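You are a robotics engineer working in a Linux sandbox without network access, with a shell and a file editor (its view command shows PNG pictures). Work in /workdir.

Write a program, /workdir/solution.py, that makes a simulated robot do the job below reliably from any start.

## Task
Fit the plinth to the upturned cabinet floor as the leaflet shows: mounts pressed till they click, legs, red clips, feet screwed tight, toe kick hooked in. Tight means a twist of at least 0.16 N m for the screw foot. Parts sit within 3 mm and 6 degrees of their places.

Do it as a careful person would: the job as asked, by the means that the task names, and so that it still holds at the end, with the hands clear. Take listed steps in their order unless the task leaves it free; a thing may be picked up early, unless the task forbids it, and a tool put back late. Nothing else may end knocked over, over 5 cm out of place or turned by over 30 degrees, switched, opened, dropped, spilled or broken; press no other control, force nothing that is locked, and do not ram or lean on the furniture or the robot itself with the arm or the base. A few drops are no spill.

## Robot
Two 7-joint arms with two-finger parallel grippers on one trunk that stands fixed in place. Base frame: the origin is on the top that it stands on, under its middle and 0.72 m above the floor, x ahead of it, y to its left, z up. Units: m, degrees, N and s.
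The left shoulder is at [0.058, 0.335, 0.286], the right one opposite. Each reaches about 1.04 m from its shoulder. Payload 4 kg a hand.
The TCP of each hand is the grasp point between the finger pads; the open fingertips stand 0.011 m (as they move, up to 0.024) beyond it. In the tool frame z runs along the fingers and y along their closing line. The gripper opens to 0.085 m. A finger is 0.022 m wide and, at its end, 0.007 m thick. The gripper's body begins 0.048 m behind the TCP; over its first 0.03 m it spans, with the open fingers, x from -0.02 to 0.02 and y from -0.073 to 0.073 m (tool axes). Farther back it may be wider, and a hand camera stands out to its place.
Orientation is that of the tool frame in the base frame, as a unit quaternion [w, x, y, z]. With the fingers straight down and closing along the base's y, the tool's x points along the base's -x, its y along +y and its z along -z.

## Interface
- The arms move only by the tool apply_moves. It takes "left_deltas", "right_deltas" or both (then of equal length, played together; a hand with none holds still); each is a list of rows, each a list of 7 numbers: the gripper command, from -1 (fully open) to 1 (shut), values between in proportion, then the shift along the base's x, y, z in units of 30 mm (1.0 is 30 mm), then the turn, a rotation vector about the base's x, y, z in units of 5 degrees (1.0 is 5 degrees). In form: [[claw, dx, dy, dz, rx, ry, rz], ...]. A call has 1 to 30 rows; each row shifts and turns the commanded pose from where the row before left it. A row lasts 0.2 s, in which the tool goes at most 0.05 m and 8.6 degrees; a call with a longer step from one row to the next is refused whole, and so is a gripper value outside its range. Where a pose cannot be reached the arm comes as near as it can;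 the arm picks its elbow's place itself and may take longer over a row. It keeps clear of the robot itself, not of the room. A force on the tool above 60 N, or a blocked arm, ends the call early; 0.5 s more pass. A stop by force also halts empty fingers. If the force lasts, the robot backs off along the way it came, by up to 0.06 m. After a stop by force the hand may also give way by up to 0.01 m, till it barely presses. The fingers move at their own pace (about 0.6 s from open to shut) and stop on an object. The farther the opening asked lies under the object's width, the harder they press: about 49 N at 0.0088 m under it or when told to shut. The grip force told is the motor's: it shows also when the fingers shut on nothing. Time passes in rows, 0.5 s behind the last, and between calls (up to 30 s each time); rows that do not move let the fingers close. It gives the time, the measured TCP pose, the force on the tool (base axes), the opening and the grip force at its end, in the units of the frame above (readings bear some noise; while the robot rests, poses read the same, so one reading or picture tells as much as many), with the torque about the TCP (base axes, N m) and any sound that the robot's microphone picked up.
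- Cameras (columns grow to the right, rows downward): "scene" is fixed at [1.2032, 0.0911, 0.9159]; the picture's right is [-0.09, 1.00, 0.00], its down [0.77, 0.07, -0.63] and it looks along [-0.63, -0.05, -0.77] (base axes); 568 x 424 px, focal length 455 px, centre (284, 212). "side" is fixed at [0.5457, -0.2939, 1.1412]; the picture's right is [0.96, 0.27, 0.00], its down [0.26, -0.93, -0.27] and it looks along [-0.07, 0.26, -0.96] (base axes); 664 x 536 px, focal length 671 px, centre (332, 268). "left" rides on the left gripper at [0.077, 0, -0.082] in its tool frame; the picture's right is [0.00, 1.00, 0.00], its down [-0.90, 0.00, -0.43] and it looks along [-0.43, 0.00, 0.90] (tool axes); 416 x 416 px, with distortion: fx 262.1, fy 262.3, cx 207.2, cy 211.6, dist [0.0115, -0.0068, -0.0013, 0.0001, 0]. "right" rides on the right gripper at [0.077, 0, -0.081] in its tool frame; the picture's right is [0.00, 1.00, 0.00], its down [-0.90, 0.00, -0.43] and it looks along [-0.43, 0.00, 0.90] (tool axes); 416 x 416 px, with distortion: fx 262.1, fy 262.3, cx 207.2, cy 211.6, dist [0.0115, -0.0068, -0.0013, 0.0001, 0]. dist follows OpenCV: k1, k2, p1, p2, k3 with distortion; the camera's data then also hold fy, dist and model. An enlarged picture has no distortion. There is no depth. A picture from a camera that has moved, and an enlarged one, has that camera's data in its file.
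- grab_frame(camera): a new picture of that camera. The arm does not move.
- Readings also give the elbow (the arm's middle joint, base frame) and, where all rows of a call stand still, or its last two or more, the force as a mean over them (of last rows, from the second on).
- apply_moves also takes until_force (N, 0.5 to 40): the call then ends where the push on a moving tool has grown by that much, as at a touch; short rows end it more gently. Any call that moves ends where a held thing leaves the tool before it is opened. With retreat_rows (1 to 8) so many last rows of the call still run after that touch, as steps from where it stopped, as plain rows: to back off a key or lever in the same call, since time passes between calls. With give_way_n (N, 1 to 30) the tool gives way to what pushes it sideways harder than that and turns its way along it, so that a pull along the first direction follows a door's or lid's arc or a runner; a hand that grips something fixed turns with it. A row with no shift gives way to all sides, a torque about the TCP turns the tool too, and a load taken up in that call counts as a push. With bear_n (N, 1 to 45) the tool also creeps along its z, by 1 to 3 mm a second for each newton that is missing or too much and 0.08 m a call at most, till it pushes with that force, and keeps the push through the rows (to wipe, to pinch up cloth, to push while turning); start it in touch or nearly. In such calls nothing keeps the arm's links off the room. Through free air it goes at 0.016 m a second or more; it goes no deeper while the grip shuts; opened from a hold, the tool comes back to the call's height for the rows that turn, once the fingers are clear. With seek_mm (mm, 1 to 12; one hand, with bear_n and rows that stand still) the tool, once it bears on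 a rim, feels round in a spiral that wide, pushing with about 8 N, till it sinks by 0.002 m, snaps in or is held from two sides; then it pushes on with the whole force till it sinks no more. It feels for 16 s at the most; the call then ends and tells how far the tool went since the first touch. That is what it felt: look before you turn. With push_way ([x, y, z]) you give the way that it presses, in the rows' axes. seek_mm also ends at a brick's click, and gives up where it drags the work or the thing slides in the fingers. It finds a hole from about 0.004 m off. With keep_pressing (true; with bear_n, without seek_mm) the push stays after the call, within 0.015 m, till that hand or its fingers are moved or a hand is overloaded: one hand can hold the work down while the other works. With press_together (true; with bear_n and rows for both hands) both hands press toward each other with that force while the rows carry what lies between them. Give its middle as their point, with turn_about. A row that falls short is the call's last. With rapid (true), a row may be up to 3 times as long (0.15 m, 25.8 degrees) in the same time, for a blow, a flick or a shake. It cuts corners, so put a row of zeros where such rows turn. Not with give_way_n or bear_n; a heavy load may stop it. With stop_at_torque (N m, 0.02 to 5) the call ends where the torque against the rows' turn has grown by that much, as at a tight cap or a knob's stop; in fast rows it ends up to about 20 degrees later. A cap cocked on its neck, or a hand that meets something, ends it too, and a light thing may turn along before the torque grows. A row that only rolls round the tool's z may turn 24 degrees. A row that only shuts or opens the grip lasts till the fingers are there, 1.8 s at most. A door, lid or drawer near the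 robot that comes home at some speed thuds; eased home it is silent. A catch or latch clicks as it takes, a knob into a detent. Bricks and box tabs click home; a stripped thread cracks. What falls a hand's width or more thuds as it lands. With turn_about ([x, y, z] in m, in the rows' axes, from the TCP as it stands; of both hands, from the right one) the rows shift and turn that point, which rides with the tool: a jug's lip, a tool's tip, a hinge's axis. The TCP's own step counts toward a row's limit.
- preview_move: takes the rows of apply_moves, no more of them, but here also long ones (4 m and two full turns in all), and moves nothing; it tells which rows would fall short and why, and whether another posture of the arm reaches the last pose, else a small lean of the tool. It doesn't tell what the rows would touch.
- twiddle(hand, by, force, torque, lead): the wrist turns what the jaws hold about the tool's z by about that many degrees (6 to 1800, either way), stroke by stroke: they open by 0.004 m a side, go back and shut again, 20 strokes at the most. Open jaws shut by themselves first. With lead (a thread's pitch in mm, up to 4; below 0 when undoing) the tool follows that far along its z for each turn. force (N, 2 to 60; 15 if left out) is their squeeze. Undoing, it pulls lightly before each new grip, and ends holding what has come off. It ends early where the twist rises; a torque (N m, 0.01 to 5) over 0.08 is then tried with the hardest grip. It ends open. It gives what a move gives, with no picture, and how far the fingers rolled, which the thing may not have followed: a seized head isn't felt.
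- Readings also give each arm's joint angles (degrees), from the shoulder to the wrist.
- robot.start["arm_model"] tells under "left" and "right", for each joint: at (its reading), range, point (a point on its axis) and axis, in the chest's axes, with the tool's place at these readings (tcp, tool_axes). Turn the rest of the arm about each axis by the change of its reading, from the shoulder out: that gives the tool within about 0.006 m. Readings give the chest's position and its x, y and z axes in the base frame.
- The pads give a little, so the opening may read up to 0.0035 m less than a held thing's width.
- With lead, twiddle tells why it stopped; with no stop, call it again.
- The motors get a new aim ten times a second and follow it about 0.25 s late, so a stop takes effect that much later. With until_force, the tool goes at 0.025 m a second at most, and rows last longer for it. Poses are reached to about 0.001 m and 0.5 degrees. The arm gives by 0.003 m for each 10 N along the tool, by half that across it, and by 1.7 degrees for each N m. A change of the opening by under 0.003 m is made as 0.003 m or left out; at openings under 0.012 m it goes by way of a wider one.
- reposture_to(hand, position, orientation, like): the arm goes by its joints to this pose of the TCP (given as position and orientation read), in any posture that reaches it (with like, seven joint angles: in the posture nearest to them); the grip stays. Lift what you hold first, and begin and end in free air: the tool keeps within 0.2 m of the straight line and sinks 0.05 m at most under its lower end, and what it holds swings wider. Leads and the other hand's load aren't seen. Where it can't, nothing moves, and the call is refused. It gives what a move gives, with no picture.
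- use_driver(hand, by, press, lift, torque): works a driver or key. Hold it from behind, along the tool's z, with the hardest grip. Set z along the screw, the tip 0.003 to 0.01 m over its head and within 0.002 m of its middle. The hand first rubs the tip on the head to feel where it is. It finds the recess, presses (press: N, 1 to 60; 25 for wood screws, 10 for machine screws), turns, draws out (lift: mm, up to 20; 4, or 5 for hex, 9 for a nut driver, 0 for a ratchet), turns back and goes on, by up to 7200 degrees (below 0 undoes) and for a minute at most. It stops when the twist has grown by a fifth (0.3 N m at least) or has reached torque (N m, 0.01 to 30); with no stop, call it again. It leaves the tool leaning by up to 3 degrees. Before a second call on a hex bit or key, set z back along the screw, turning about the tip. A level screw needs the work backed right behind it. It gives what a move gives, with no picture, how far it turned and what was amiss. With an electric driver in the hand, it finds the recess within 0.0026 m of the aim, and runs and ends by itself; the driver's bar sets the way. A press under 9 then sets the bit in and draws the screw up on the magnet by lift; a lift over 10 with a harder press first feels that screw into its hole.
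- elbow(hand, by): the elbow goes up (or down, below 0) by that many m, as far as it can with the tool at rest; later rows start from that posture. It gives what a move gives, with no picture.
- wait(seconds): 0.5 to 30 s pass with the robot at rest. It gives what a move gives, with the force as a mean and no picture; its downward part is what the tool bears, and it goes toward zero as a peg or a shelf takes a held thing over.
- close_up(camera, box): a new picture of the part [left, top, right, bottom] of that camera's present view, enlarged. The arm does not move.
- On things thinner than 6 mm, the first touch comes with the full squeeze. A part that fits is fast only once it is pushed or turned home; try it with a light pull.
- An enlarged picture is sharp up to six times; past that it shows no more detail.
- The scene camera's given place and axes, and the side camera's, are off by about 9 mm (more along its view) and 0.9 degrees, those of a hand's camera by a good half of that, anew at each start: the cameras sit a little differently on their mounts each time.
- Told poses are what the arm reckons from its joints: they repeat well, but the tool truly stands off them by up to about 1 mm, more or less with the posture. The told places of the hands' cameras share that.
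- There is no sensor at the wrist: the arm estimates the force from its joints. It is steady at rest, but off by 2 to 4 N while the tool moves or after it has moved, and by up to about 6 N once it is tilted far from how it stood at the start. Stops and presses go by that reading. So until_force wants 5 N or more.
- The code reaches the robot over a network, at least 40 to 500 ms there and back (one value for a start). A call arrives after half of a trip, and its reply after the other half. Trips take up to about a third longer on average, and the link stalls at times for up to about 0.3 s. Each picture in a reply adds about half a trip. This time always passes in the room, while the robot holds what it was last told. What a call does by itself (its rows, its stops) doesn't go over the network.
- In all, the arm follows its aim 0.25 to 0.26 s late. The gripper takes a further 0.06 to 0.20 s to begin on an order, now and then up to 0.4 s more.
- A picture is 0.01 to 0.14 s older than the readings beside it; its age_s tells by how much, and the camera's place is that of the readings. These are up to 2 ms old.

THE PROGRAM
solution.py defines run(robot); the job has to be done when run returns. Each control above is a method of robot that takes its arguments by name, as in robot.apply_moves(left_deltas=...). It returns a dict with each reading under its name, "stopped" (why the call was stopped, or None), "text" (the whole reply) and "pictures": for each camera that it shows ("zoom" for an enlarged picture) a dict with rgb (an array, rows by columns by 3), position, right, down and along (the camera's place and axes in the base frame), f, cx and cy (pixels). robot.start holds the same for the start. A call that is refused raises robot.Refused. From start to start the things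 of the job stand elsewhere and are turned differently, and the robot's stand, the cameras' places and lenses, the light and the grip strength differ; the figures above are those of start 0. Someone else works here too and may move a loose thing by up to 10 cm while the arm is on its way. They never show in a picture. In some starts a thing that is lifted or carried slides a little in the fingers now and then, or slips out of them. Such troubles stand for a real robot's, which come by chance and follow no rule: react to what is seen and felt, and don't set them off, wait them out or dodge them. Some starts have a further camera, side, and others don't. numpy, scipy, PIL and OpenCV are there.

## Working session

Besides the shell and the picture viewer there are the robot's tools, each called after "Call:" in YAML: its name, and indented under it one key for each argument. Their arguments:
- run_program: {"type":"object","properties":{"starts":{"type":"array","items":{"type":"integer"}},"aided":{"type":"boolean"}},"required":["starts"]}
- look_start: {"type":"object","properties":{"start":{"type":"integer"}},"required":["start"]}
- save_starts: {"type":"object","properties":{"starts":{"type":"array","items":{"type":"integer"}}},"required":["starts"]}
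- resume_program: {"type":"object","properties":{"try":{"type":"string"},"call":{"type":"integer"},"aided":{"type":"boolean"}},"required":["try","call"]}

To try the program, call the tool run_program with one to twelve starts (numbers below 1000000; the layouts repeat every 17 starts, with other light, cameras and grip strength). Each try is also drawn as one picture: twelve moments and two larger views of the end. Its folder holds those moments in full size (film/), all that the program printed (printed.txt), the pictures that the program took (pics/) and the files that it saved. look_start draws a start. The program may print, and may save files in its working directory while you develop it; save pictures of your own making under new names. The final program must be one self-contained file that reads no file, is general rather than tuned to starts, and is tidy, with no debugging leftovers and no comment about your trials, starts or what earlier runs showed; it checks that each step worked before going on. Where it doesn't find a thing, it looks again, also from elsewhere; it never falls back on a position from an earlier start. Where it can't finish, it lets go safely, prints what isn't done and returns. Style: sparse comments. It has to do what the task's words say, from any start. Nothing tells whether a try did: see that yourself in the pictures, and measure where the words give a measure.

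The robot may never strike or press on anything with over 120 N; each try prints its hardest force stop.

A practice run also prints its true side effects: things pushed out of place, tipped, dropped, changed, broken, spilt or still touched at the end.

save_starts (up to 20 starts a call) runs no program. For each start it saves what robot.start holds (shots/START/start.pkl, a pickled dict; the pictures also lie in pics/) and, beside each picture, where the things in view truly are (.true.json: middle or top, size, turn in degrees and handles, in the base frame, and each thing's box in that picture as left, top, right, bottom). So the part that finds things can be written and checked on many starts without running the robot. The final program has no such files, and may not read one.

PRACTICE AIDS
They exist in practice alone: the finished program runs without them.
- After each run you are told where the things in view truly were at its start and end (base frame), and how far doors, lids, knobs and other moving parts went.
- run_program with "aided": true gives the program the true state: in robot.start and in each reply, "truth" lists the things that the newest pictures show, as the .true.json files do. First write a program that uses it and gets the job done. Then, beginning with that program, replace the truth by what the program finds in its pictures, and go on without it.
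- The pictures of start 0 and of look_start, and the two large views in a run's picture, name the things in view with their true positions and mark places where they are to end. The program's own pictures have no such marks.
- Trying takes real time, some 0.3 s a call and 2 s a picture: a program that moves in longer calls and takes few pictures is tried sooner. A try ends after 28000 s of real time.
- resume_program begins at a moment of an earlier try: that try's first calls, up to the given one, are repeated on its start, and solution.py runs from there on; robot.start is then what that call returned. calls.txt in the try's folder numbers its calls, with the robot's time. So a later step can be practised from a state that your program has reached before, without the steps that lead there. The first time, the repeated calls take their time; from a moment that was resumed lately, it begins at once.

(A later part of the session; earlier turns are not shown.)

```bash
cd /workdir; cat src/i_find.py src/j_plan.py
```

```text
# ---------------------------------------------------------------- finding things by their colour and outline

def best(options):
    return max(options, key=lambda option: option[0])


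def support(jig, points):
    """The height of the jig or the bench under each point."""
    over = (abs(place(inv(jig), points)[..., None, :2] - JIG[:, :2]) < JIG[:, 3:5]).all(-1)
    return (over * (JIG[:, 2] + JIG[:, 5])).max(-1)


def balance(views, jig):
    """Notes for each camera how the jig's brown board looks in it."""
    points = place(jig, grid(np.arange(-0.43, 0.43, 0.01), np.arange(-0.13, 0.15, 0.01), 0.014).reshape(-1, 3))
    points = points[support(jig, points) < 0.015]
    for camera in {view.camera for view in views}:
        colours = [view.sample(view.project(points))[view.shows(points)] for view in views if view.camera is camera]
        camera.board = np.median(np.log(np.concatenate(colours) + 4), 0)


class Search:
    """Views in which the known things are masked, so that what is left of a colour is a part."""

    def __init__(self, views, jig, known):
        self.views, self.jig = views, jig
        self.ground = Body(JIG, jig, JIG_SHAPE)
        self.known, self.clear, self.plain = [], {}, {}
        for view in views:
            self.clear[view] = np.full(view.size[::-1], 255, np.uint8)
            u, v = (np.arange(0, n, 4) + 1.5 for n in view.size)
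            under = place(inv(jig), view.on_plane(grid(u, v)[..., :2], 0))[..., :2]
            bench = ((under > BENCH[0]) & (under < BENCH[1])).all(-1)
            self.plain[view] = cv2.resize(np.where(bench, 255, 50).astype(np.uint8), tuple(view.size))
            for shape, T in view.hands:
                self.mask(view, shape, T, 0.003)
            for *centre, r in view.links[view.depth(view.links[:, :3]) > 0.1]:
                cv2.circle(self.clear[view], view.project(np.array(centre)).astype(int),
                           int(r * view.f / view.depth(np.array(centre))), 0, -1)
        for body in known:
            self.add(body)

    def mask(self, view, shape, T, rim):
        covered = np.zeros_like(self.clear[view])
        view.paint(covered, shape, T, 1)
        side = 1 + 2 * round(rim * view.f / max(view.depth(T[:3, 3]), 0.1))
        self.clear[view][cv2.dilate(covered, np.ones((side, side))) > 0] = 0

    def add(self, body):
        self.known.append(body)
        for view in self.views:
            self.mask(view, body.shape, body.T, 0.001 if isinstance(body, Part) else 0.003)

    @property
    def blockers(self):
        return [(body.shape, body.T) for body in self.known + [self.ground]]

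    def evidence(self, view, colour, points):
        """For and against the colour at each point (1 to -1), and how well the view can tell."""
        uv = view.project(points)
        clear = view.sample(uv, self.clear[view]) / 255 * view.frames(points)
        votes = view.sample(uv, view.colours[colour]) / 127.5 - 1
        return clear * np.where(votes > 0, votes * view.sample(uv, self.plain[view]) / 255, votes), clear

    def seed(self, kind, heights, low, high, spent):
        """The place between two corners where most views agree on the kind's colour, or None."""
        flat = place(self.jig, grid(*[np.arange(a, b, 0.004) for a, b in zip(low, high)]))
        options = [(0.06 * 0.003 / kind.grain, None)]
        for height in heights:
            points = flat + (support(self.jig, flat) + height)[..., None] * Z
            votes, clear = np.moveaxis([self.evidence(view, kind.colour, points) for view in self.views], 1, 0)
            agreed = np.clip((votes.sum(0) + np.minimum(votes, 0).sum(0) - 0.9) / (clear.sum(0) / 2 + 0.1), 0, 1)
            for point in spent:
                agreed[np.linalg.norm(points - point, axis=-1) < 0.7 * kind.shape.radius] = 0
            for body in self.known:
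                agreed[agreed > 0] *= distance(body.solids, place(inv(body.T), points[agreed > 0])) > 0.003
            agreed = cv2.GaussianBlur(agreed, (0, 0), 1100 * kind.grain)
            options.append((agreed.max(), points.reshape(-1, 3)[agreed.argmax()]))
        return best(options)[1]

    def nearest(self, kind, middle):
        """The few views that show most of the kind's colour round the middle."""
        disc = kind.shape.radius * grid(*[np.linspace(-0.5, 0.5, 11)] * 2).reshape(-1, 3)
        worth = {view: np.maximum(self.evidence(view, kind.colour, middle + disc @ align(Z, middle - view.eye).T)[0], 0)
                 .mean() / np.sqrt(np.linalg.norm(middle - view.eye)) for view in self.views}
        return sorted((view for view in worth if worth[view] > 0.3 * max(worth.values())), key=worth.get)[-5:]

    def guesses(self, kind, middle, views, count=9, reach=9):
        """The poses near the middle whose outlines best cover the colour in all views."""
        steps = np.arange(-reach, reach + 1)
        moves = np.array(list(itertools.product(steps, repeat=3)))
        moves = moves[np.linalg.norm(moves, axis=1) <= reach]
        half = int(1.1 * kind.shape.radius / kind.grain) + 1
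        side, total = 2 * half + 1, np.zeros((len(kind.attitudes), len(moves)), np.float32)
        skin = (kind.shape.skin[0] / kind.grain - 0.45 * unit(kind.shape.skin[1])).astype(np.float32)
        fine = (np.arange(3 * (side + 2 * reach)) - 1) / 3 - half - reach
        for view in views:
            R = align(Z, middle - view.eye)
            votes, clear = self.evidence(view, kind.colour, middle + kind.grain * grid(fine, fine) @ R.T)
            patch = cv2.resize((votes - 0.05 * (1 - clear)).astype(np.float32), (side + 2 * reach,) * 2,
                               interpolation=cv2.INTER_AREA)
            windows = np.lib.stride_tricks.sliding_window_view(patch, (side, side)).reshape(-1, side * side)
            outlines = np.zeros((len(kind.attitudes), side * side), np.float32)
            for k in range(0, len(outlines), 400):
                x, y, z = np.moveaxis((R.T @ kind.attitudes[k:k + 400]).astype(np.float32) @ skin.T, 1, 0)
                scale = 1 / (1 + z * np.float32(kind.grain / np.linalg.norm(middle - view.eye)))
                u, v = (np.clip(w * scale + (half + 0.5), 0, side - 1).astype(np.int32) for w in (x, y))
                np.put_along_axis(outlines[k:k + 400], v * side + u, 1, 1)
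            du, dv = np.round(moves @ R[:, :2]).astype(int).T + reach
            total += (outlines @ windows.T)[:, dv * len(steps) + du]
        level = support(self.jig, middle + kind.shape.radius * grid((-0.6, 0, 0.6), (-0.6, 0, 0.6))).max()
        lowest = (kind.attitudes[:, 2] @ kind.shape.corners.T).min(1)[:, None] + middle[2] + kind.grain * steps
        aloft = np.where(lowest < -1.5 * kind.grain, np.inf, np.clip((lowest - level) / kind.grain - 1, 0, 3))
        total -= (0.1 * (abs(total.max()) + 1e-9) * aloft).astype(np.float32)[:, moves[:, 2] + reach]
        order = np.argsort(-total.max(1))
        tilts = np.digitize(angle(kind.attitudes[order, :, 2], Z), (12, 45, 80, 100, 168))
        found = []
        for k in [*order[np.unique(tilts, return_index=True)[1]], *order[:300]]:
            T = pose(middle + kind.grain * moves[total[k].argmax()], kind.attitudes[k])
            if len(found) < count and all(kind.apart(T, other)[1] > 25 for other in found):
                found.append(T)
        return found

    def borders(self, colour, view, points, along, out, reach):
        """Looks across the outline for where the colour ends."""
        offsets = np.linspace(-reach, reach, 21)
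        votes, _ = self.evidence(view, colour, points[:, None] + offsets[:, None] * out[:, None])
        inside = np.cumsum(votes - 0.5 * offsets / reach, 1)
        step = inside.argmax(1)
        sure = np.clip(2 * inside.max(1) - inside[:, -1] - 6, 0, 10) / 10
        return out, -(offsets[step] + reach / 20), sure * out.any(1) / (1 + (1.5 * offsets[step] / reach) ** 2)

    def judge(self, kind, T, views):
        """Merit of a pose, the shares of its colour and outline that are there, and the views' worth."""
        shape, (points, areas) = kind.shape, kind.shape.skin
        gain = seen = worth = edges = rim = rim_found = 0.0
        for view in views:
            eye = place(inv(T), view.eye)
            shown = np.maximum(np.einsum("ni,ni->n", unit(eye - points), areas), 0)
            shown[shown > 0] *= ~shape.covers(eye, points[shown > 0])
            votes, clear = self.evidence(view, kind.colour, place(T, points))
            open_air = shown * ~hidden_from(view.eye, place(T, points), [(JIG_SHAPE, self.jig)])
            gain, seen = gain + open_air @ (votes * kind.signs), seen + open_air @ clear
            worth += open_air @ clear / shown.sum()
            some, along, out = in_sight(shape, T, view, self.blockers)
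            if len(some) > 3:
                slack = kind.grain / 8 + 0.6 * view.depth(T[:3, 3]) / view.f
                _, misfit, weight = view.edges(some, along, 2 * slack)
                found = weight * np.exp(-(misfit / slack) ** 2)
                edges += (found - 0.25).sum() * shape.spacing * kind.grain / 2
                rim, rim_found = rim + out.any(1).sum(), rim_found + found[out.any(1)].sum()
        return gain + edges, gain / max(seen, 1e-9), rim_found / max(rim, 1), worth

    def gap(self, kind, T):
        """How far a pose floats over all that could bear it, or sinks into the board or the bench."""
        points = place(T, kind.shape.corners)
        spheres = np.column_stack([points, np.zeros(len(points))])
        sunk = -distance(JIG[1:2], place(inv(self.jig), points)).min()
        return max(clearance(self.known + [self.ground], spheres), -points[:, 2].min(), 2 * sunk)

    def weigh(self, kind, T, views):
        merit = self.judge(kind, T, views)[0]
        doubt = 0 if kind is LEAFLET else np.clip(self.gap(kind, T) / kind.grain - 1, 0, 5) / 10
        return merit - doubt * abs(merit), kind, T

    def settle(self, kind, T, views):
        """The merit, kind and pose after fitting to the colour and then to the edges."""
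        scale, stiffness = kind.grain / 0.003, None
        if kind in (LEAFLET, KICK):
            level = np.median(support(self.jig, place(T, kind.balls[:, :3]))) if kind is KICK else 0.006
            T = shifted(T, (level - place(T, kind.shape.corners)[:, 2].min()) * Z)
            stiffness = firm((300, 300, 0.1), (0.05, 0.05, 100))
        T = fit(kind.shape, T, views, self.blockers, np.multiply((10, 8, 6, 4, 3), scale), stiffness,
                functools.partial(self.borders, kind.colour))
        up = max((*T[:3, :3].T, *-T[:3, :3].T), key=lambda axis: axis[2])
        starts = [T] + [pose(T[:3, 3], align(up, Z) @ T[:3, :3])] * bool(2 < angle(up, Z) < 20)
        reaches = np.multiply((3, 2, 1.5, 1, 0.7), scale ** 0.7)
        return best(self.weigh(kind, fit(kind.shape, T, views, self.blockers, reaches, stiffness), views) for T in starts)

    def identify(self, kinds, middle):
        views = self.nearest(kinds[0], middle)
        options = [self.settle(kind, T, views) for kind in kinds for T in self.guesses(kind, middle, views)]
        _, kind, T = best(options)
        for twins in kind.twins:
            options = [self.weigh(kind, fit(kind.shape, T @ twin, self.views, self.blockers), self.views)
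                       for twin in (np.eye(4), *twins)]
            T = best(options)[2]
        return kind, T

    def parts(self, kinds, heights, low=BENCH[0], high=(0.64, 0.4), most=14):
        """All parts of these kinds, which share a colour."""
        found, spent = [], []
        while len(found) < most and len(spent) < 6:
            middle = self.seed(kinds[0], heights, low, high, spent)
            if middle is None:
                break
            kind, T = self.identify(kinds, middle)
            _, colour, outline, worth = self.judge(kind, T, self.views)
            if colour > (0.2 if kind is LEAFLET else 0.4) and outline > 0.4 and worth > 0.9:
                found.append(Part(kind, T))
                self.add(found[-1])
            else:
                spent.append(middle)
        return found

    def follow(self, kind, T, stiffness):
        """Refits a part that should be near T: its pose, or None if it is not there, and the views' worth."""
        scale = (kind.grain / 0.003) ** 0.5
        rough = fit(kind.shape, T, self.views, self.blockers, np.multiply((7, 5, 4, 3), scale), stiffness,
                    functools.partial(self.borders, kind.colour))
        fits = [fit(kind.shape, start, self.views, self.blockers, np.multiply((2.5, 1.5, 1, 1, 0.6, 0.5), scale), stiffness)
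                for start in (T, rough)]
        _, colour, outline, worth, found = best((*self.judge(kind, one, self.views), one) for one in fits)
        return kind.nearest(found, T) if outline > max(0.4, 0.68 - colour / 2) else None, worth

    def heaps(self, colour, cell=0.016):
        """A mound over each wide patch of this colour on the bench: for a rag, which has no fixed shape."""
        flat = grid(*[np.arange(a - 0.05, b - 0.1, cell) for a, b in BENCH.T], 0.012)
        votes = sum(self.evidence(view, colour, place(self.jig, flat + offset))[0]
                    for view in self.views for offset in cell / 4 * np.array([X, -X, Y, -Y]))
        count, labels, stats, _ = cv2.connectedComponentsWithStats((votes > 1).astype(np.uint8))
        patches = np.zeros(labels.shape, np.uint8)
        for k in range(1, count):
            if stats[k, cv2.CC_STAT_AREA] * cell ** 2 > 0.008:
                cv2.fillConvexPoly(patches, cv2.convexHull(np.argwhere(labels == k)[:, ::-1]), 1)
        tops = np.minimum(1.7 * cell * cv2.distanceTransform(patches, cv2.DIST_L2, 3), 0.15)
        columns = [(x, y, top / 2, cell / 2, cell / 2, top / 2, 0, 0)
                   for (x, y, _), top in zip(flat[tops > 0], tops[tops > 0])]
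        return [Body(columns, self.jig)] if columns else []


def easel(sheet):
    """The leaflet's stand, behind and under its sheet."""
    solids = np.array([slab(-212, 212, -76, 120, 0, 4), slab(-212, 212, 5, 120, 0, 130)])
    return Body(solids, pose(sheet[:3, 3] * (1, 1, 0), turn(Z, heading(sheet[:3, 0]))), outline(solids))
# ---------------------------------------------------------------- choosing grasps

BACK = 0.08
LIFT = 0.08
STEEPEST = {MOUNT: 33, LEG: 63, CLIP: 33, FOOT: 12, KICK: 18}
RESTING, HANDING = 7, 10
CATCH = 180
SCREWED = 0.011
RESTS = np.array([(0, y, FLOOR_TOP) for y in (0.01, 0.07, -0.05)])


class Seat:
    """Where a part goes and how far it slides in, with the seats under it and the mouth of their parts (mm)."""

    def __init__(self, kind, T, depth=0, bases=(), mouth=(0, 0, 0), hover=45):
        self.kind, self.T, self.bases, self.mouth = kind, T, bases, np.multiply(mouth, MM)
        self.depth, self.hover = depth * MM, (depth + hover) * MM
        self.part, self.done, self.unthreaded = None, False, False

    def holds(self, part):
        """Whether the part is in this seat; a foot may be screwed on by any amount."""
        sunk = np.clip(part.T[2, 3] - self.T[2, 3], -SCREWED * (self.kind is FOOT), 0)
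        shift, spin = self.kind.apart(part.T, shifted(self.T, sunk * Z))
        return shift < 0.004 and spin < 6

    def fill(self, part):
        self.part, part.seated, self.done, self.unthreaded = part, True, self.kind is not FOOT, False

    def empty(self):
        part, self.part, self.done = self.part, None, False
        part.seated = False
        return part


def backed(tools, by=BACK):
    return tools @ pose(-by * Z)


def tilt(tools):
    return angle(tools[..., :3, 2], -Z)


def peeping(tool, hover):
    """Over the tool's place, and a little aside so that the camera sees past the held part."""
    return shifted(tool, hover * Z - 0.025 * unit(tool[:3, 0] * (1, 1, 0)))


def crowding(tool, width, bodies, spare, rise=0.0):
    """The cost of narrow gaps as the hand comes in along its axis, spare wider a side, and goes up shut."""
    coming = carried(np.array([backed(tool, by) for by in (0, 0.02, 0.045, BACK)]), hand(width + 2 * spare).balls)
    going = carried(shifted(tool, np.arange(0, rise + 0.001, 0.025)[:, None] * Z), hand(width).balls)
    return cramp(clearance(bodies, np.vstack([*coming, *going]), 0.005), 0.005)


def reaching(arm, tools, cost):
    """Adds the arm's least strain in each pose to the cost."""
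    cost = cost.copy()
    k = np.flatnonzero(np.isfinite(cost))
    if len(k):
        cost[k] += arm.postures(tools[k])[1].min(-1)
    return cost


class Planner:
    """Finds ways to bring a part of one kind to an open seat: at once, by a rest, or by the other hand."""

    def __init__(self, rig, kind, seats, moving=()):
        self.rig, self.kind, self.known = rig, kind, {}
        self.bodies = {arm: rig.obstacles(arm, moving) for arm in rig.arms}
        self.loose = [part for part in rig.obstacles(None, moving) if isinstance(part, Part) and not part.seated]
        self.seats = self.free(seats, kind.turns)
        self.rests = self.free(self.spots(np.eye(3), kind.shape.corners[:, 2].min(), 360 // len(kind.turns)), kind.turns)
        self.bounds = np.minimum(*(self.leaning(kind.grasps[0], resting) for resting in (False, True)))

    def spots(self, R, low, spins):
        """Places on the middle of the floor for a part that reaches so low in this attitude."""
        return [Seat(self.kind, self.rig.jig @ pose(rest - low * Z, turn(Z, a) @ R))
                for rest in RESTS for a in range(0, spins, 30)]

    def free(self, seats, spins):
        return [(seat, seat.T @ spin) for seat in seats
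                if clearance(self.loose, carried(seat.T, self.kind.balls)) > 0.002 for spin in spins]

    def leaning(self, tools, resting):
        """The cost of setting a part down with a slanted hand."""
        steepest = 70 if resting else STEEPEST[self.kind]
        return np.where(tilt(tools) < steepest, 2 * (tilt(tools) / max(steepest, 30)) ** 2, np.inf) + RESTING * resting

    def put(self, arm, grasp, width, ways):
        """The cost, then the seat or rest, the part's pose there and the posture over it."""
        resting = ways is not self.seats
        tools = np.reshape([goal @ grasp for _, goal in ways], (-1, 4, 4))
        cost = self.leaning(tools, resting) + self.rig.shunned(arm, tools)

        def weigh(k):
            tool, hover = tools[k], ways[k][0].hover
            narrow = crowding(tool, width, self.bodies[arm], 0.005, hover)
            if np.isinf(narrow) or clearance(self.bodies[arm], carried(peeping(tool, hover), hand(width).balls)) < 0.005:
                return np.inf, None
            rolls = range(0, CATCH + 1, 30) if self.kind is FOOT and not resting else [0]
            more, q = arm.posture([peeping(tool, hover), backed(tool), *(tool @ pose(R=turn(Z, a)) for a in rolls)],
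                                  self.bodies[arm], arm.q)
            return cost[k] + narrow + more, (*ways[k], q)

        return cheapest(reaching(arm, tools, cost), weigh)

    def upright(self, arm, grasp, width):
        """Puts the part on a seat or else on a rest."""
        found = self.put(arm, grasp, width, self.seats)
        return found if found[0] < RESTING else least(found, self.put(arm, grasp, width, self.rests))

    def anyhow(self, arm):
        """Puts the held part on a rest whichever way up it is, with the hand upright."""
        grasp, R = inv(arm.grip), DOWN @ arm.grip[:3, :3]
        low = min((self.kind.shape.corners @ R[2]).min(), R[2] @ grasp[:3, 3] - fingertip(arm.held) - 0.004)
        return self.put(arm, grasp, arm.held, self.free(self.spots(R, low, 360), [np.eye(4)]))

    def putting(self, arm, g):
        """The cost of setting the part down upright by one of the kind's grasps."""
        if (arm, g) not in self.known:
            self.known[arm, g] = self.upright(arm, *(column[g] for column in self.kind.grasps[:2]))[0]
        return self.known[arm, g]

    def takings(self, arm, grasp, width):
        """The grasps and widths by which the other hand could take the part over, the best first."""
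        grasps, widths, costs = self.kind.grasps
        aloft = pose(2 * Z)
        theirs = (self.kind.turns[:, None] @ grasps).reshape(-1, 4, 4)
        holder = [Body(hand(width + 2 * spare).solids, aloft @ backed(grasp, by))
                  for spare, by in ((0, 0), (0.005, 0), (0.005, 0.03))]
        apart = np.where(angle(theirs[:, :3, 2], grasp[:3, 2]) > 55, HANDING, np.inf)

        def weigh(k):
            g = k % len(grasps)
            cost = apart[k] + costs[g] + crowding(aloft @ theirs[k], widths[g], holder, 0.006)
            return cost + (self.putting(arm.other, g) if np.isfinite(cost) else 0), (theirs[k], widths[g])

        return ranked(apart + np.tile(costs + self.bounds, len(self.kind.turns)), weigh)

    def pick(self, parts):
        """The cost, then the best part, arm, tool pose, grasp, width, spare opening and posture to begin with."""
        grasps, widths, costs = self.kind.grasps
        ahead = np.minimum(self.bounds, HANDING + 1)

        @functools.cache
        def onward(arm, g):
            cost = self.putting(arm, g)
            if cost > HANDING + 1:
                cost = min(cost, next(self.takings(arm, grasps[g], widths[g]), [np.inf])[0])
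            return cost

        def weigh(k):
            _, cost, part, arm, tool, g, spare = options[k]
            cost += crowding(tool, widths[g], self.rig.obstacles(arm, [part]), spare, LIFT)
            if spare > 0.02:
                cost += cramp(clearance([part], carried(tool, hand(FULL_OPEN).balls)), 0.005)
            if np.isinf(cost):
                return np.inf, None
            for by, more in ((BACK, 0), (BACK / 2, 1)):
                strain, q = arm.posture([backed(tool, by), tool, shifted(tool, LIFT * Z)], self.rig.obstacles(arm), arm.q)
                if q is not None:
                    return cost + more + strain + onward(arm, g), (part, arm, tool, grasps[g], widths[g], spare, q)
            return np.inf, None

        found = (np.inf, None)
        for spare, twist, extra in ((0.009, 0, 0), (0.004, 0, 3), (0.03, 22, 14), (0.03, -22, 14),
                                    (0.03, 42, 17), (0.03, -42, 17)):
            options = []
            for part, arm in itertools.product(parts, self.rig.arms) if extra + 1 < found[0] else ():
                spun = pose(part.T[:3, 3], turn(Z, twist) @ part.T[:3, :3])
                tools = (spun @ self.kind.turns[:, None] @ grasps).reshape(-1, 4, 4)
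                some = np.flatnonzero(tilt(tools) < 72)
                tools, g = tools[some], some % len(grasps)
                cost = extra + costs[g] + (tilt(tools) / 50) ** 2 + self.rig.shunned(arm, tools)
                bounds = reaching(arm, tools, cost + ahead[g])
                options += [(bounds[k], cost[k], part, arm, tools[k], g[k], spare)
                            for k in np.flatnonzero(bounds < found[0])]
            found = least(found, cheapest([option[0] for option in options], weigh))
        return found

    def meeting(self, arm):
        """The cost of a hand-over, then the other hand's grasp and width, and both arms' postures."""
        grasp = inv(arm.grip)
        found = (np.inf, None)
        for cost, (theirs, width) in itertools.islice(self.takings(arm, grasp, arm.held), 4):
            across = align(grasp[:3, 2] - theirs[:3, 2], -arm.out * Y)
            poses = np.array([pose(place(self.rig.jig, (0, 0.02, z)), turn(Z, a) @ turn(X, b) @ turn(Y, c) @ across)
                              for z in (0.19, 0.25, 0.32) for a in (0, -30, 30) for b in (0, -30, 30)
                              for c in range(0, 360, 30)])
            costs = cost + 15 * (poses[:, 2, 3] - 0.19) + self.rig.shunned(arm, poses @ grasp)

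            def weigh(k):
                mine, other = poses[k] @ grasp, poses[k] @ theirs
                gap = min(clearance(self.bodies[arm], np.vstack([
                    carried(mine, hand(arm.held).balls), carried(poses[k], self.kind.balls)])),
                    clearance(self.bodies[arm.other], carried(other, hand(width + 0.012).balls)))
                first, q = arm.posture([mine, backed(mine)], self.bodies[arm], arm.q)
                if q is None:
                    return np.inf, None
                second, p = arm.other.posture([backed(other), other], self.bodies[arm.other] + arm.bodies(q)[:1],
                                              arm.other.q)
                return costs[k] + cramp(gap - 0.01, 0.02) + first + second, (theirs, width, q, p)

            bounds = reaching(arm, poses @ grasp, reaching(arm.other, poses @ theirs, costs))
            found = least(found, cheapest(bounds, weigh))
        return found


def screwing(rig, foot):
    """The cost, then the arm, tool pose and posture for turning a foot from above."""
    tools = pose(foot.T[:3, 3] + (0.001 + fingertip(0.042)) * Z, turn(Z, np.arange(0, 360, 15)) @ DOWN)
    options = [(np.inf, None)]
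    for arm in rig.arms:
        for tool, cost in zip(tools, rig.shunned(arm, tools)):
            strain, q = arm.posture([backed(tool), tool, tool @ pose(R=turn(Z, 40))], rig.obstacles(arm), arm.q)
            if q is not None:
                options.append((cost + strain + ((q[6] + 45) / 45) ** 2, (arm, tool, q)))
    return least(*options)
```

```bash
cd /workdir; cat src/k_scout.py src/l_job.py
```

```text
# ---------------------------------------------------------------- keeping track of the parts

NEEDED = {MOUNT: 4, LEG: 4, CLIP: 2, FOOT: 4, KICK: 1}
SEARCHES = (((KICK,), (0.05,)), ((MOUNT, FOOT), (0.016,)), ((CLIP,), (0.008,)), ((LEG,), (0.013, 0.04)))
AT_REST = firm((8, 8, 1), (2, 2, 8))
SEATED = firm((3, 3, 0.7), (1.5, 1.5, 2))


def patch(T, hx, hy):
    return place(T, grid(np.linspace(-hx, hx, 5), np.linspace(-hy, hy, 5), 0.035).reshape(-1, 3))


def corners(*things, margin=0.01):
    """Points round things that have a shape and a pose."""
    return np.vstack([place(T, shape.corners + margin * np.sign(shape.corners)) for shape, T in things])


class Scout:
    """Finds the jig and the parts, and finds them again when they have moved."""

    def __init__(self, rig):
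        self.rig = rig

    def find_jig(self):
        rig = self.rig
        views = [camera.panorama(3) for camera in rig.fixed]
        tries = itertools.product((0.55, 0.4), (0, 0.2, -0.2))
        while True:
            for view in views:
                jig = find_floor(view)
                if jig is not None:
                    return jig, views
            middle = next(tries, None)
            if middle is None:
                raise Trouble("the cabinet floor was not found")
            views.append(rig.look(patch(pose((*middle, 0)), 0.15, 0.15), 0.5, views[len(rig.fixed):]))

    def survey(self):
        """Measures the cameras by the floor's holes and finds all that stands round the floor."""
        rig = self.rig
        jig, views = self.find_jig()
        screen = outline(np.array([slab(-200, 200, 330, 400, 0, 230), slab(-160, 160, 152, 160, 0, 112)]))
        rig.fixtures = [Body(JIG, jig), Body(NEXT_TABLE, jig), Body([slab(-680, 640, -200, 480, 0, 130)], jig),
                        Body([slab(-280, 280, 240, 480, 0, 265)], jig, screen)]
        floor = patch(jig @ pose(0.02 * Y), 0.15, 0.12)
        for arm, x in zip(rig.arms[::-1], (-0.33, 0.35)):
            wide, near = [], []
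            for _ in range(3):
                wide.append(rig.look(patch(jig @ pose((x, 0.055, 0)), 0.15, 0.2), 0.45, wide, [arm], 3))
            while len(near) < 2 or len(near) < 5 and np.sum(np.array(calibrate(near, jig)[1]) >= 6) < 2:
                near.append(rig.look(floor, 0.38, near + wide[-1:], [arm]))
            views += wide + near
        rig.jig, counts = calibrate(views, jig)
        rig.fixed = [camera for camera, count in zip(rig.fixed, counts) if count >= 6]
        views = [view for view in views if view.camera.arm or view.camera in rig.fixed]
        balance(views, rig.jig)
        rig.fixtures = []
        search = self.search(views)
        sheets = search.parts((LEAFLET,), (0.1,), most=1)
        stand = [Body(sheets[0].solids, sheets[0].T, LEAFLET.shape), easel(sheets[0].T)] if sheets else [
            Body([slab(-280, 280, 240, 480, 0, 265)], rig.jig, screen)]
        rig.fixtures = [Body(JIG, rig.jig), Body(NEXT_TABLE, rig.jig), *stand, *search.heaps("orange")]
        self.update(views)

    def search(self, views, but=()):
        return Search(views, self.rig.jig, self.rig.known(but))

    def missing(self, kinds=tuple(NEEDED)):
        return sum(max(0, NEEDED[kind] - sum(part.kind is kind for part in self.rig.parts)) for kind in kinds)

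    def loose(self, kind):
        held = [arm.load for arm in self.rig.arms]
        return [part for part in self.rig.parts if part.kind is kind and not part.seated and part not in held]

    def update(self, views, doubts=()):
        """Forgets the loose parts that are no longer where they were, and searches for all that are missing."""
        for part in [part for kind in NEEDED for part in self.loose(kind)]:
            some = [view for view in views if view.frames(part.T[:3, 3])]
            T, worth = None, 0
            if len(some) > 1:
                T, worth = self.search(some, [part]).follow(part.kind, part.T, AT_REST / 10)
            if T is None and (worth > 0.9 or part in doubts):
                self.rig.parts.remove(part)
            elif T is not None and (worth > 1.5 or part in doubts):
                part.T = T
        search = self.search(views)
        for higher in (0, 0.03, 0.06, 0.09):
            for kinds, heights in SEARCHES:
                self.rig.parts += search.parts(kinds, np.add(heights, higher), most=self.missing(kinds))

    def rescan(self, middle, doubts=()):
        """Looks at the bench round a point from three sides."""
        views = []
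        for _ in range(3):
            views.append(self.rig.look(patch(pose(middle * (1, 1, 0)), 0.1, 0.1), 0.38, views))
        self.update(views + [camera.panorama(3) for camera in self.rig.fixed], doubts)

    def wanted(self, kind, near):
        """The loose parts of a kind; if none is known, the bench is searched from a point outward."""
        areas = place(self.rig.jig, grid((-0.48, -0.24, 0, 0.24, 0.48), (-0.03, 0.22)).reshape(-1, 3))
        for middle in sorted(areas, key=lambda middle: np.linalg.norm(middle - near)):
            if not self.loose(kind):
                self.rescan(middle)
        return self.loose(kind)

    def confirm(self, part, views, stiffness, shift, spin):
        """Refits a part; tells whether it is within so many mm and degrees of where it was thought to be."""
        T, _ = self.search(views, [part]).follow(part.kind, part.T, stiffness)
        if T is None or np.any(np.greater(part.kind.apart(T, part.T), (shift * MM, spin))):
            return False
        part.T = T
        return True

    def glance(self, arm, *parts):
        return arm.camera.close_up(corners(*((part.shape, part.T) for part in parts)))

    def inspect(self, arm, views):
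        """Measures how the part sits in the fingers, between whose pads it may have slid or turned."""
        part, search = arm.load, self.search(views, [arm.load])
        pads = arm.T @ pose((fingertip(arm.held) - 0.01) * Z)
        stiffness = firm((4, 0.3, 3), (1, 8, 1), arm.T[:3, :3])
        moves = itertools.product((0, 20, -20, 40, -40), (0, 0.008, -0.008), (0, 0.008))
        for spin, x, z in sorted(moves, key=lambda move: np.linalg.norm(np.divide(move, (20, 0.008, 0.008)))):
            T, _ = search.follow(part.kind, pads @ pose((x, 0, z), turn(Y, spin)) @ inv(pads) @ part.T, stiffness)
            if T is not None:
                part.T, arm.grip = T, inv(arm.T) @ T
                return True
        return False
# ---------------------------------------------------------------- the job

TIGHT = 0.26
PITCH = 1.85


def layout(jig):
    """All seats, in the leaflet's order."""
    def at(corner, z):
        return jig @ pose(corner + z * MM * Z)

    mounts = [Seat(MOUNT, at(corner, 38), 12) for corner in CORNERS]
    legs = [Seat(LEG, at(corner, 78.5), 19, [mount], (0, 0, 18)) for corner, mount in zip(CORNERS, mounts)]
    clips = [Seat(CLIP, at(corner, 64), 51, [leg], (0, 0, 28.5), 55) for corner, leg in zip(CORNERS[:2], legs)]
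    feet = [Seat(FOOT, at(corner, 132), 2, [leg], (0, 0, 41.5)) for corner, leg in zip(CORNERS, legs)]
    return mounts + legs + clips + feet + [Seat(KICK, at(-94.25 * MM * Y, 81), 13, clips, (0, -31, 8), 95)]


class Job:
    def __init__(self, robot):
        self.rig = Rig(robot)
        self.scout = Scout(self.rig)
        self.seats = []
        self.doubts = []
        self.spoilt = self.baffled = False

    # ---- taking

    def travel(self, arm, q, tool):
        """Goes to a posture on the way to a tool pose, which is shunned if that fails."""
        arm.other.park()
        try:
            arm.go(q)
        except Trouble:
            self.rig.failures.append((arm, tool))
            raise

    def seize(self, arm, part, tool, grasp, width):
        """From in front of the part: comes in, shuts and checks the width."""
        start = arm.T
        arm.slide(backed(tool, np.linalg.norm(tool[:3, 3] - start[:3, 3]) - 0.005))
        arm.slide(tool, pace=0.005, until_force=10)
        if np.linalg.norm(arm.T[:3, 3] - tool[:3, 3]) < 0.003:
            opening = arm.width
            arm.jaws(0)
            if abs(arm.width - width) < 0.004:
                arm.load, arm.held, arm.grip = part, arm.width, inv(grasp)
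                return
            arm.jaws(opening)
        arm.slide(start, pace=0.02)
        self.rig.failures.append((arm, tool))
        raise Trouble(f"the {arm.side} hand missed the {part.kind.name}")

    def take(self, part, arm, tool, grasp, width, spare, q):
        self.travel(arm, q, tool)
        arm.jaws(width + 2 * spare)
        self.doubts.append(part)
        before = part.T
        if not self.scout.confirm(part, [self.scout.glance(arm, part)], AT_REST, 6, 10):
            raise Trouble(f"the {part.kind.name} has moved")
        self.seize(arm, part, part.T @ inv(before) @ tool, grasp, width)
        self.doubts.remove(part)
        self.spoilt = self.baffled = False
        lying = arm.T
        if arm.slide(shifted(arm.T, LIFT * Z), pace=0.005, until_force=30):
            arm.slide(lying, pace=0.005, until_force=10)
            self.doubts.append(self.release(arm))
            self.rig.failures.append((arm, tool))
            self.adopt(part.kind)
            raise Trouble(f"the {part.kind.name} is held fast")
        self.scout.inspect(arm, [self.scout.glance(arm, part)])

    def fetch(self, kind, seats):
        """Takes a part for one of the seats, or else one that is in the way."""
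        loose = self.scout.wanted(kind, self.rig.jig[:3, 3])
        if not loose:
            raise Stuck(f"a {kind.name} was not found")
        astray = [part for part in loose if support(self.rig.jig, part.T[:3, 3]) >= FLOOR_TOP - MM]
        planner = Planner(self.rig, kind, seats, loose)
        plan = planner.pick(astray)[1] or planner.pick(loose)[1]
        if plan is None and self.baffled:
            plan = self.clearing(loose + seats)
        if plan is None:
            self.doubts.append(loose[0])
            self.baffled = True
            raise Trouble(f"no way to take a {kind.name}")
        self.take(*plan)

    def clearing(self, things):
        """A plan to take the loose part that lies nearest to the things."""
        others = [part for kind in NEEDED if kind is not things[0].kind for part in self.scout.loose(kind)]
        gaps = [min(np.linalg.norm(part.T[:3, 3] - thing.T[:3, 3]) for thing in things) for part in others]
        plans = (Planner(self.rig, others[k].kind, [], [others[k]]).pick([others[k]])[1]
                 for k in np.argsort(gaps) if gaps[k] < 0.12)
        return next(filter(None, plans), None)

    def release(self, arm):
        part, arm.load = arm.load, None
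        arm.jaws(arm.held + 0.011)
        arm.slide(backed(arm.T, 0.02), pace=0.008)
        arm.slide(backed(arm.T, BACK - 0.02), pace=0.02)
        return part

    def hand_over(self, arm, grasp, width, q, p):
        part, taker = arm.load, arm.other
        tool = arm.forward(q)[2]
        self.travel(arm, q, tool)
        self.scout.inspect(arm, [self.scout.glance(arm, part)])
        taker.jaws(width + 0.012)
        self.rig.failures.append((arm, tool))
        taker.go(p)
        self.scout.confirm(part, [self.scout.glance(taker, part)], firm((2, 2, 2), (2, 2, 2)), 6, 8)
        self.seize(taker, part, part.T @ grasp, grasp, width)
        self.rig.failures.pop()
        self.release(arm)
        self.spoilt = False
        arm.park()
        self.scout.inspect(taker, [self.scout.glance(taker, part)])

    # ---- fitting

    def deliver(self, arm, seats):
        """Brings the held part to a seat if it can, else to a rest or to the other hand."""
        planner = Planner(self.rig, arm.load.kind, seats)
        cost, plan = planner.upright(arm, inv(arm.grip), arm.held)
        if cost > HANDING + 1 and seats:
            other, meeting = planner.meeting(arm)
            if other < cost:
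                return self.hand_over(arm, *meeting)
        seat, goal, q = plan or planner.anyhow(arm)[1] or (None,) * 3
        if seat is None:
            raise Stuck(f"no way to set the {arm.load.kind.name} down")
        tool = goal @ inv(arm.grip)
        self.travel(arm, q, tool)
        self.rig.failures.append((arm, tool))
        if seat in seats:
            self.insert(arm, seat, goal)
        else:
            self.set_down(arm, goal)
        self.rig.failures.pop()

    def set_down(self, arm, goal):
        self.scout.inspect(arm, [self.scout.glance(arm, arm.load)])
        tool = goal @ inv(arm.grip)
        arm.slide(shifted(tool, 0.02 * Z))
        arm.slide(shifted(tool, -0.008 * Z), pace=0.002, until_force=8)
        part = self.release(arm)
        if not self.scout.confirm(part, [self.scout.glance(arm, part)], AT_REST, 6, 10):
            self.doubts.append(part)

    def aim(self, arm, seat, goal, helped):
        """Measures the held part and what takes it in the same pictures; gives the goal as they show it."""
        part, bases = arm.load, [base.part for base in seat.bases]
        spots = np.vstack([corners((part.shape, part.T), *((base.shape, base.T) for base in bases)),
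                           place(goal, part.shape.corners)])
        views = [arm.camera.close_up(spots)]
        if helped or not self.scout.inspect(arm, views):
            views.append(self.rig.look(spots, 0.3, views, [arm.other], 1))
            arm.other.park()
            self.scout.inspect(arm, views)
        if not bases:
            holes = place(self.rig.jig, HOLES)
            misses = [spot - hole for view in views for spot in dark_spots(view, goal[:3, 3], 0.04) for hole in holes
                      if np.linalg.norm(spot - hole) < 0.005]
            return shifted(goal, np.mean(misses, 0) if misses else 0)
        for base in bases:
            self.scout.confirm(base, views, SEATED, 5, 6)
        seen = np.array([place(base.T, seat.mouth) for base in bases])
        meant = np.array([place(base.kind.nearest(base.T, base.part.T), seat.mouth) for base in seat.bases])
        if len(bases) > 1:
            spin = heading(seen[1] - seen[0]) - heading(meant[1] - meant[0])
        else:
            spin = heading(bases[0].kind.nearest(bases[0].T, seat.T)[:3, 0]) - heading(seat.T[:3, 0])
        return pose(goal[:3, 3] + (seen - meant).mean(0) * (1, 1, 0), turn(Z, wrap(spin)) @ goal[:3, :3])

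    def lower(self, arm, seat, goal):
        """Slides the held part into its seat; tells whether it went home."""
        part, tool = arm.load, goal @ inv(arm.grip)
        if tilt(tool) > STEEPEST[part.kind] + 8:
            raise Trouble(f"the {part.kind.name} has turned in the fingers")
        arm.slide(shifted(tool, seat.hover * Z))
        arm.slide(shifted(tool, (seat.depth + 0.008) * Z), pace=0.005, until_force=10)
        arm.settle()
        free = arm.force
        self.rig.heard.clear()
        arm.slide(shifted(tool, -0.008 * Z), pace=0.002, until_force=9)
        if part.T[2, 3] - goal[2, 3] < 0.003 and (part.kind is not MOUNT or self.press(arm, free)):
            return True
        arm.slide(shifted(arm.T, seat.hover * Z), pace=0.005, until_force=30)
        arm.slide(peeping(tool, seat.hover))
        return False

    def insert(self, arm, seat, goal):
        part = arm.load
        if not any(self.lower(arm, seat, self.aim(arm, seat, goal, k > 0 or part.kind is KICK)) for k in range(3)):
            self.spoilt = True
            raise Trouble(f"the {part.kind.name} did not go in")
        if part.kind is FOOT:
            self.catch(arm)
        self.release(arm)
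        part.T = part.kind.nearest(seat.T, part.T)
        if not self.scout.confirm(part, [self.scout.glance(arm, part)], SEATED, 4, 6) and part.kind is not MOUNT:
            self.doubts.append(part)
            raise Trouble(f"the {part.kind.name} is not seen in its place")
        seat.fill(part)

    def press(self, arm, free):
        """Pushes down, harder and harder; tells whether it clicked."""
        for _ in range(16):
            if "snap" in self.rig.heard or arm.force[2] - free[2] > 50:
                break
            arm.slide(shifted(arm.aim, -0.004 * Z), pace=0.002)
        arm.slide(arm.T, pace=0.004)
        return "snap" in self.rig.heard

    def catch(self, arm):
        """The first half turn of a foot, without letting go."""
        count = CATCH // 8
        arm.rows([(0, 0, -(PITCH * 8 / 360 + 0.1) / 30, 0, 0, -8 / 5)] * count, arm.aim,
                 turn_about=(arm.load.T[:3, 3] - arm.T[:3, 3]).tolist(), stop_at_torque=0.5)
        arm.aim = arm.T

    def tighten(self, seat):
        part = seat.part
        _, plan = screwing(self.rig, part)
        if plan is None:
            raise Stuck("no way to turn a foot")
        arm, tool, q = plan
        self.travel(arm, q, tool)
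        arm.jaws(0.054)
        self.scout.confirm(part, [self.scout.glance(arm, part)], firm((3, 3, 1), (2, 2, 2)), 4, 6)
        tool[:2, 3] = part.T[:2, 3]
        arm.slide(backed(tool, 0.04))
        stopped = arm.slide(tool, pace=0.005, until_force=10)
        for _ in range(0 if stopped else 6):
            stopped = self.rig.call("twiddle", hand=arm.side, by=1080, force=20, torque=TIGHT, lead=PITCH)["stopped"]
            arm.aim = arm.T
            if stopped:
                arm.jaws(0.054)
            if stopped and ("twist" in stopped or "nothing" in stopped):
                break
        arm.jaws(0.054)
        arm.slide(backed(arm.T), pace=0.02)
        part.T = shifted(seat.T, -SCREWED * Z)
        down = self.scout.confirm(part, [self.scout.glance(arm, part)], firm((3, 3, 3), (2, 2, 2)), 4, 6)
        seat.done = down and "torque asked" in (stopped or "")
        if not seat.done:
            self.rig.failures.append((arm, tool))
            self.doubts.append(seat.empty())
            seat.unthreaded = not down and not stopped
            raise Trouble("the foot is not tight yet")

    # ---- checking

    def adopt(self, *kinds):
        """Takes note of parts that are found in their seats."""
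        for seat in self.seats:
            for part in self.scout.loose(seat.kind) if seat.kind in kinds else ():
                if not (seat.part or seat.unthreaded) and all(base.part for base in seat.bases) and seat.holds(part):
                    seat.fill(part)

    def look_again(self):
        part = self.doubts[0]
        if part in self.scout.loose(part.kind):
            self.scout.rescan(part.T[:3, 3], [part])
            self.adopt(LEG, CLIP, FOOT, KICK)
        self.doubts.remove(part)

    def audit(self):
        """Looks at the fitted parts from several sides, and opens the seats of those that are not there."""
        unsure, views = [seat for seat in self.seats if seat.part and seat.kind is not MOUNT], []
        while unsure and len(views) < 4:
            views.append(self.rig.look(np.array([seat.T[:3, 3] for seat in unsure]), 0.35, views))
            if len(views) > 1:
                unsure = [seat for seat in unsure if not (
                    self.scout.confirm(seat.part, views, SEATED, 6, 8) and seat.holds(seat.part))]
        for seat in unsure[::-1]:
            if not any(other.part for other in self.seats if seat in other.bases):
                self.doubts.append(seat.empty())
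        if self.doubts:
            raise Trouble(f"a {self.doubts[0].kind.name} is not seen in its place")

    # ---- the whole

    def step(self):
        """Does the next thing; tells whether all is done."""
        waiting = [seat for seat in self.seats if not seat.done]
        seats = [seat for seat in waiting if seat.kind is waiting[0].kind]
        holder = next((arm for arm in self.rig.arms if arm.load), None)
        if holder and not holder.holding:
            self.lose(holder)
        elif holder:
            self.deliver(holder, [seat for seat in seats if seat.kind is holder.load.kind and not self.spoilt])
        elif self.doubts:
            self.look_again()
        elif self.spoilt or not waiting:
            self.spoilt = False
            self.audit()
            return not waiting
        elif any(seat.part for seat in seats):
            self.tighten(next(seat for seat in seats if seat.part))
        else:
            self.fetch(waiting[0].kind, seats)
        return False

    def lose(self, arm):
        self.doubts.append(arm.load)
        arm.load = None
        arm.jaws(arm.held + 0.011)
        arm.slide(shifted(arm.T, 0.06 * Z), pace=0.01)

    def work(self):
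        for arm in self.rig.arms:
            arm.slide(shifted(arm.T, max(0, 0.38 - arm.T[2, 3]) * Z))
        for arm in self.rig.arms:
            arm.park()
        self.scout.survey()
        self.seats = layout(self.rig.jig)
        self.assemble()

    def assemble(self):
        troubles = 0
        for _ in range(200):
            try:
                if self.step():
                    return
            except Trouble as trouble:
                troubles += 1
                if troubles > 25:
                    raise
                print(f"Trying again: {trouble}.")
        raise Stuck("the work makes no headway")

    def let_go(self, arm):
        """Sets down what is still held: on a rest if it can, else on whatever is under it."""
        try:
            self.deliver(arm, [])
        except (Trouble, Stuck):
            if arm.holding:
                arm.slide(shifted(arm.T, -arm.T[2, 3] * Z), pace=0.01, until_force=8)
                self.release(arm)

    def withdraw(self):
        """Leaves the hands empty and clear of the work."""
        for arm in self.rig.arms:
            with contextlib.suppress(Trouble):
                if arm.holding:
                    self.let_go(arm)
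            arm.load = None
        for arm in self.rig.arms:
            try:
                arm.park()
            except Trouble:
                arm.slide(shifted(arm.T, 0.1 * Z), until_force=15)


def run(robot):
    job = Job(robot)
    try:
        job.work()
    except (Trouble, Stuck) as reason:
        left = [seat.kind.name for seat in job.seats if not seat.done] or ["all parts"] * (not job.seats)
        print(f"Stopped: {reason}. Not done: {', '.join(left) or 'the last check'}.")
    job.withdraw()
```

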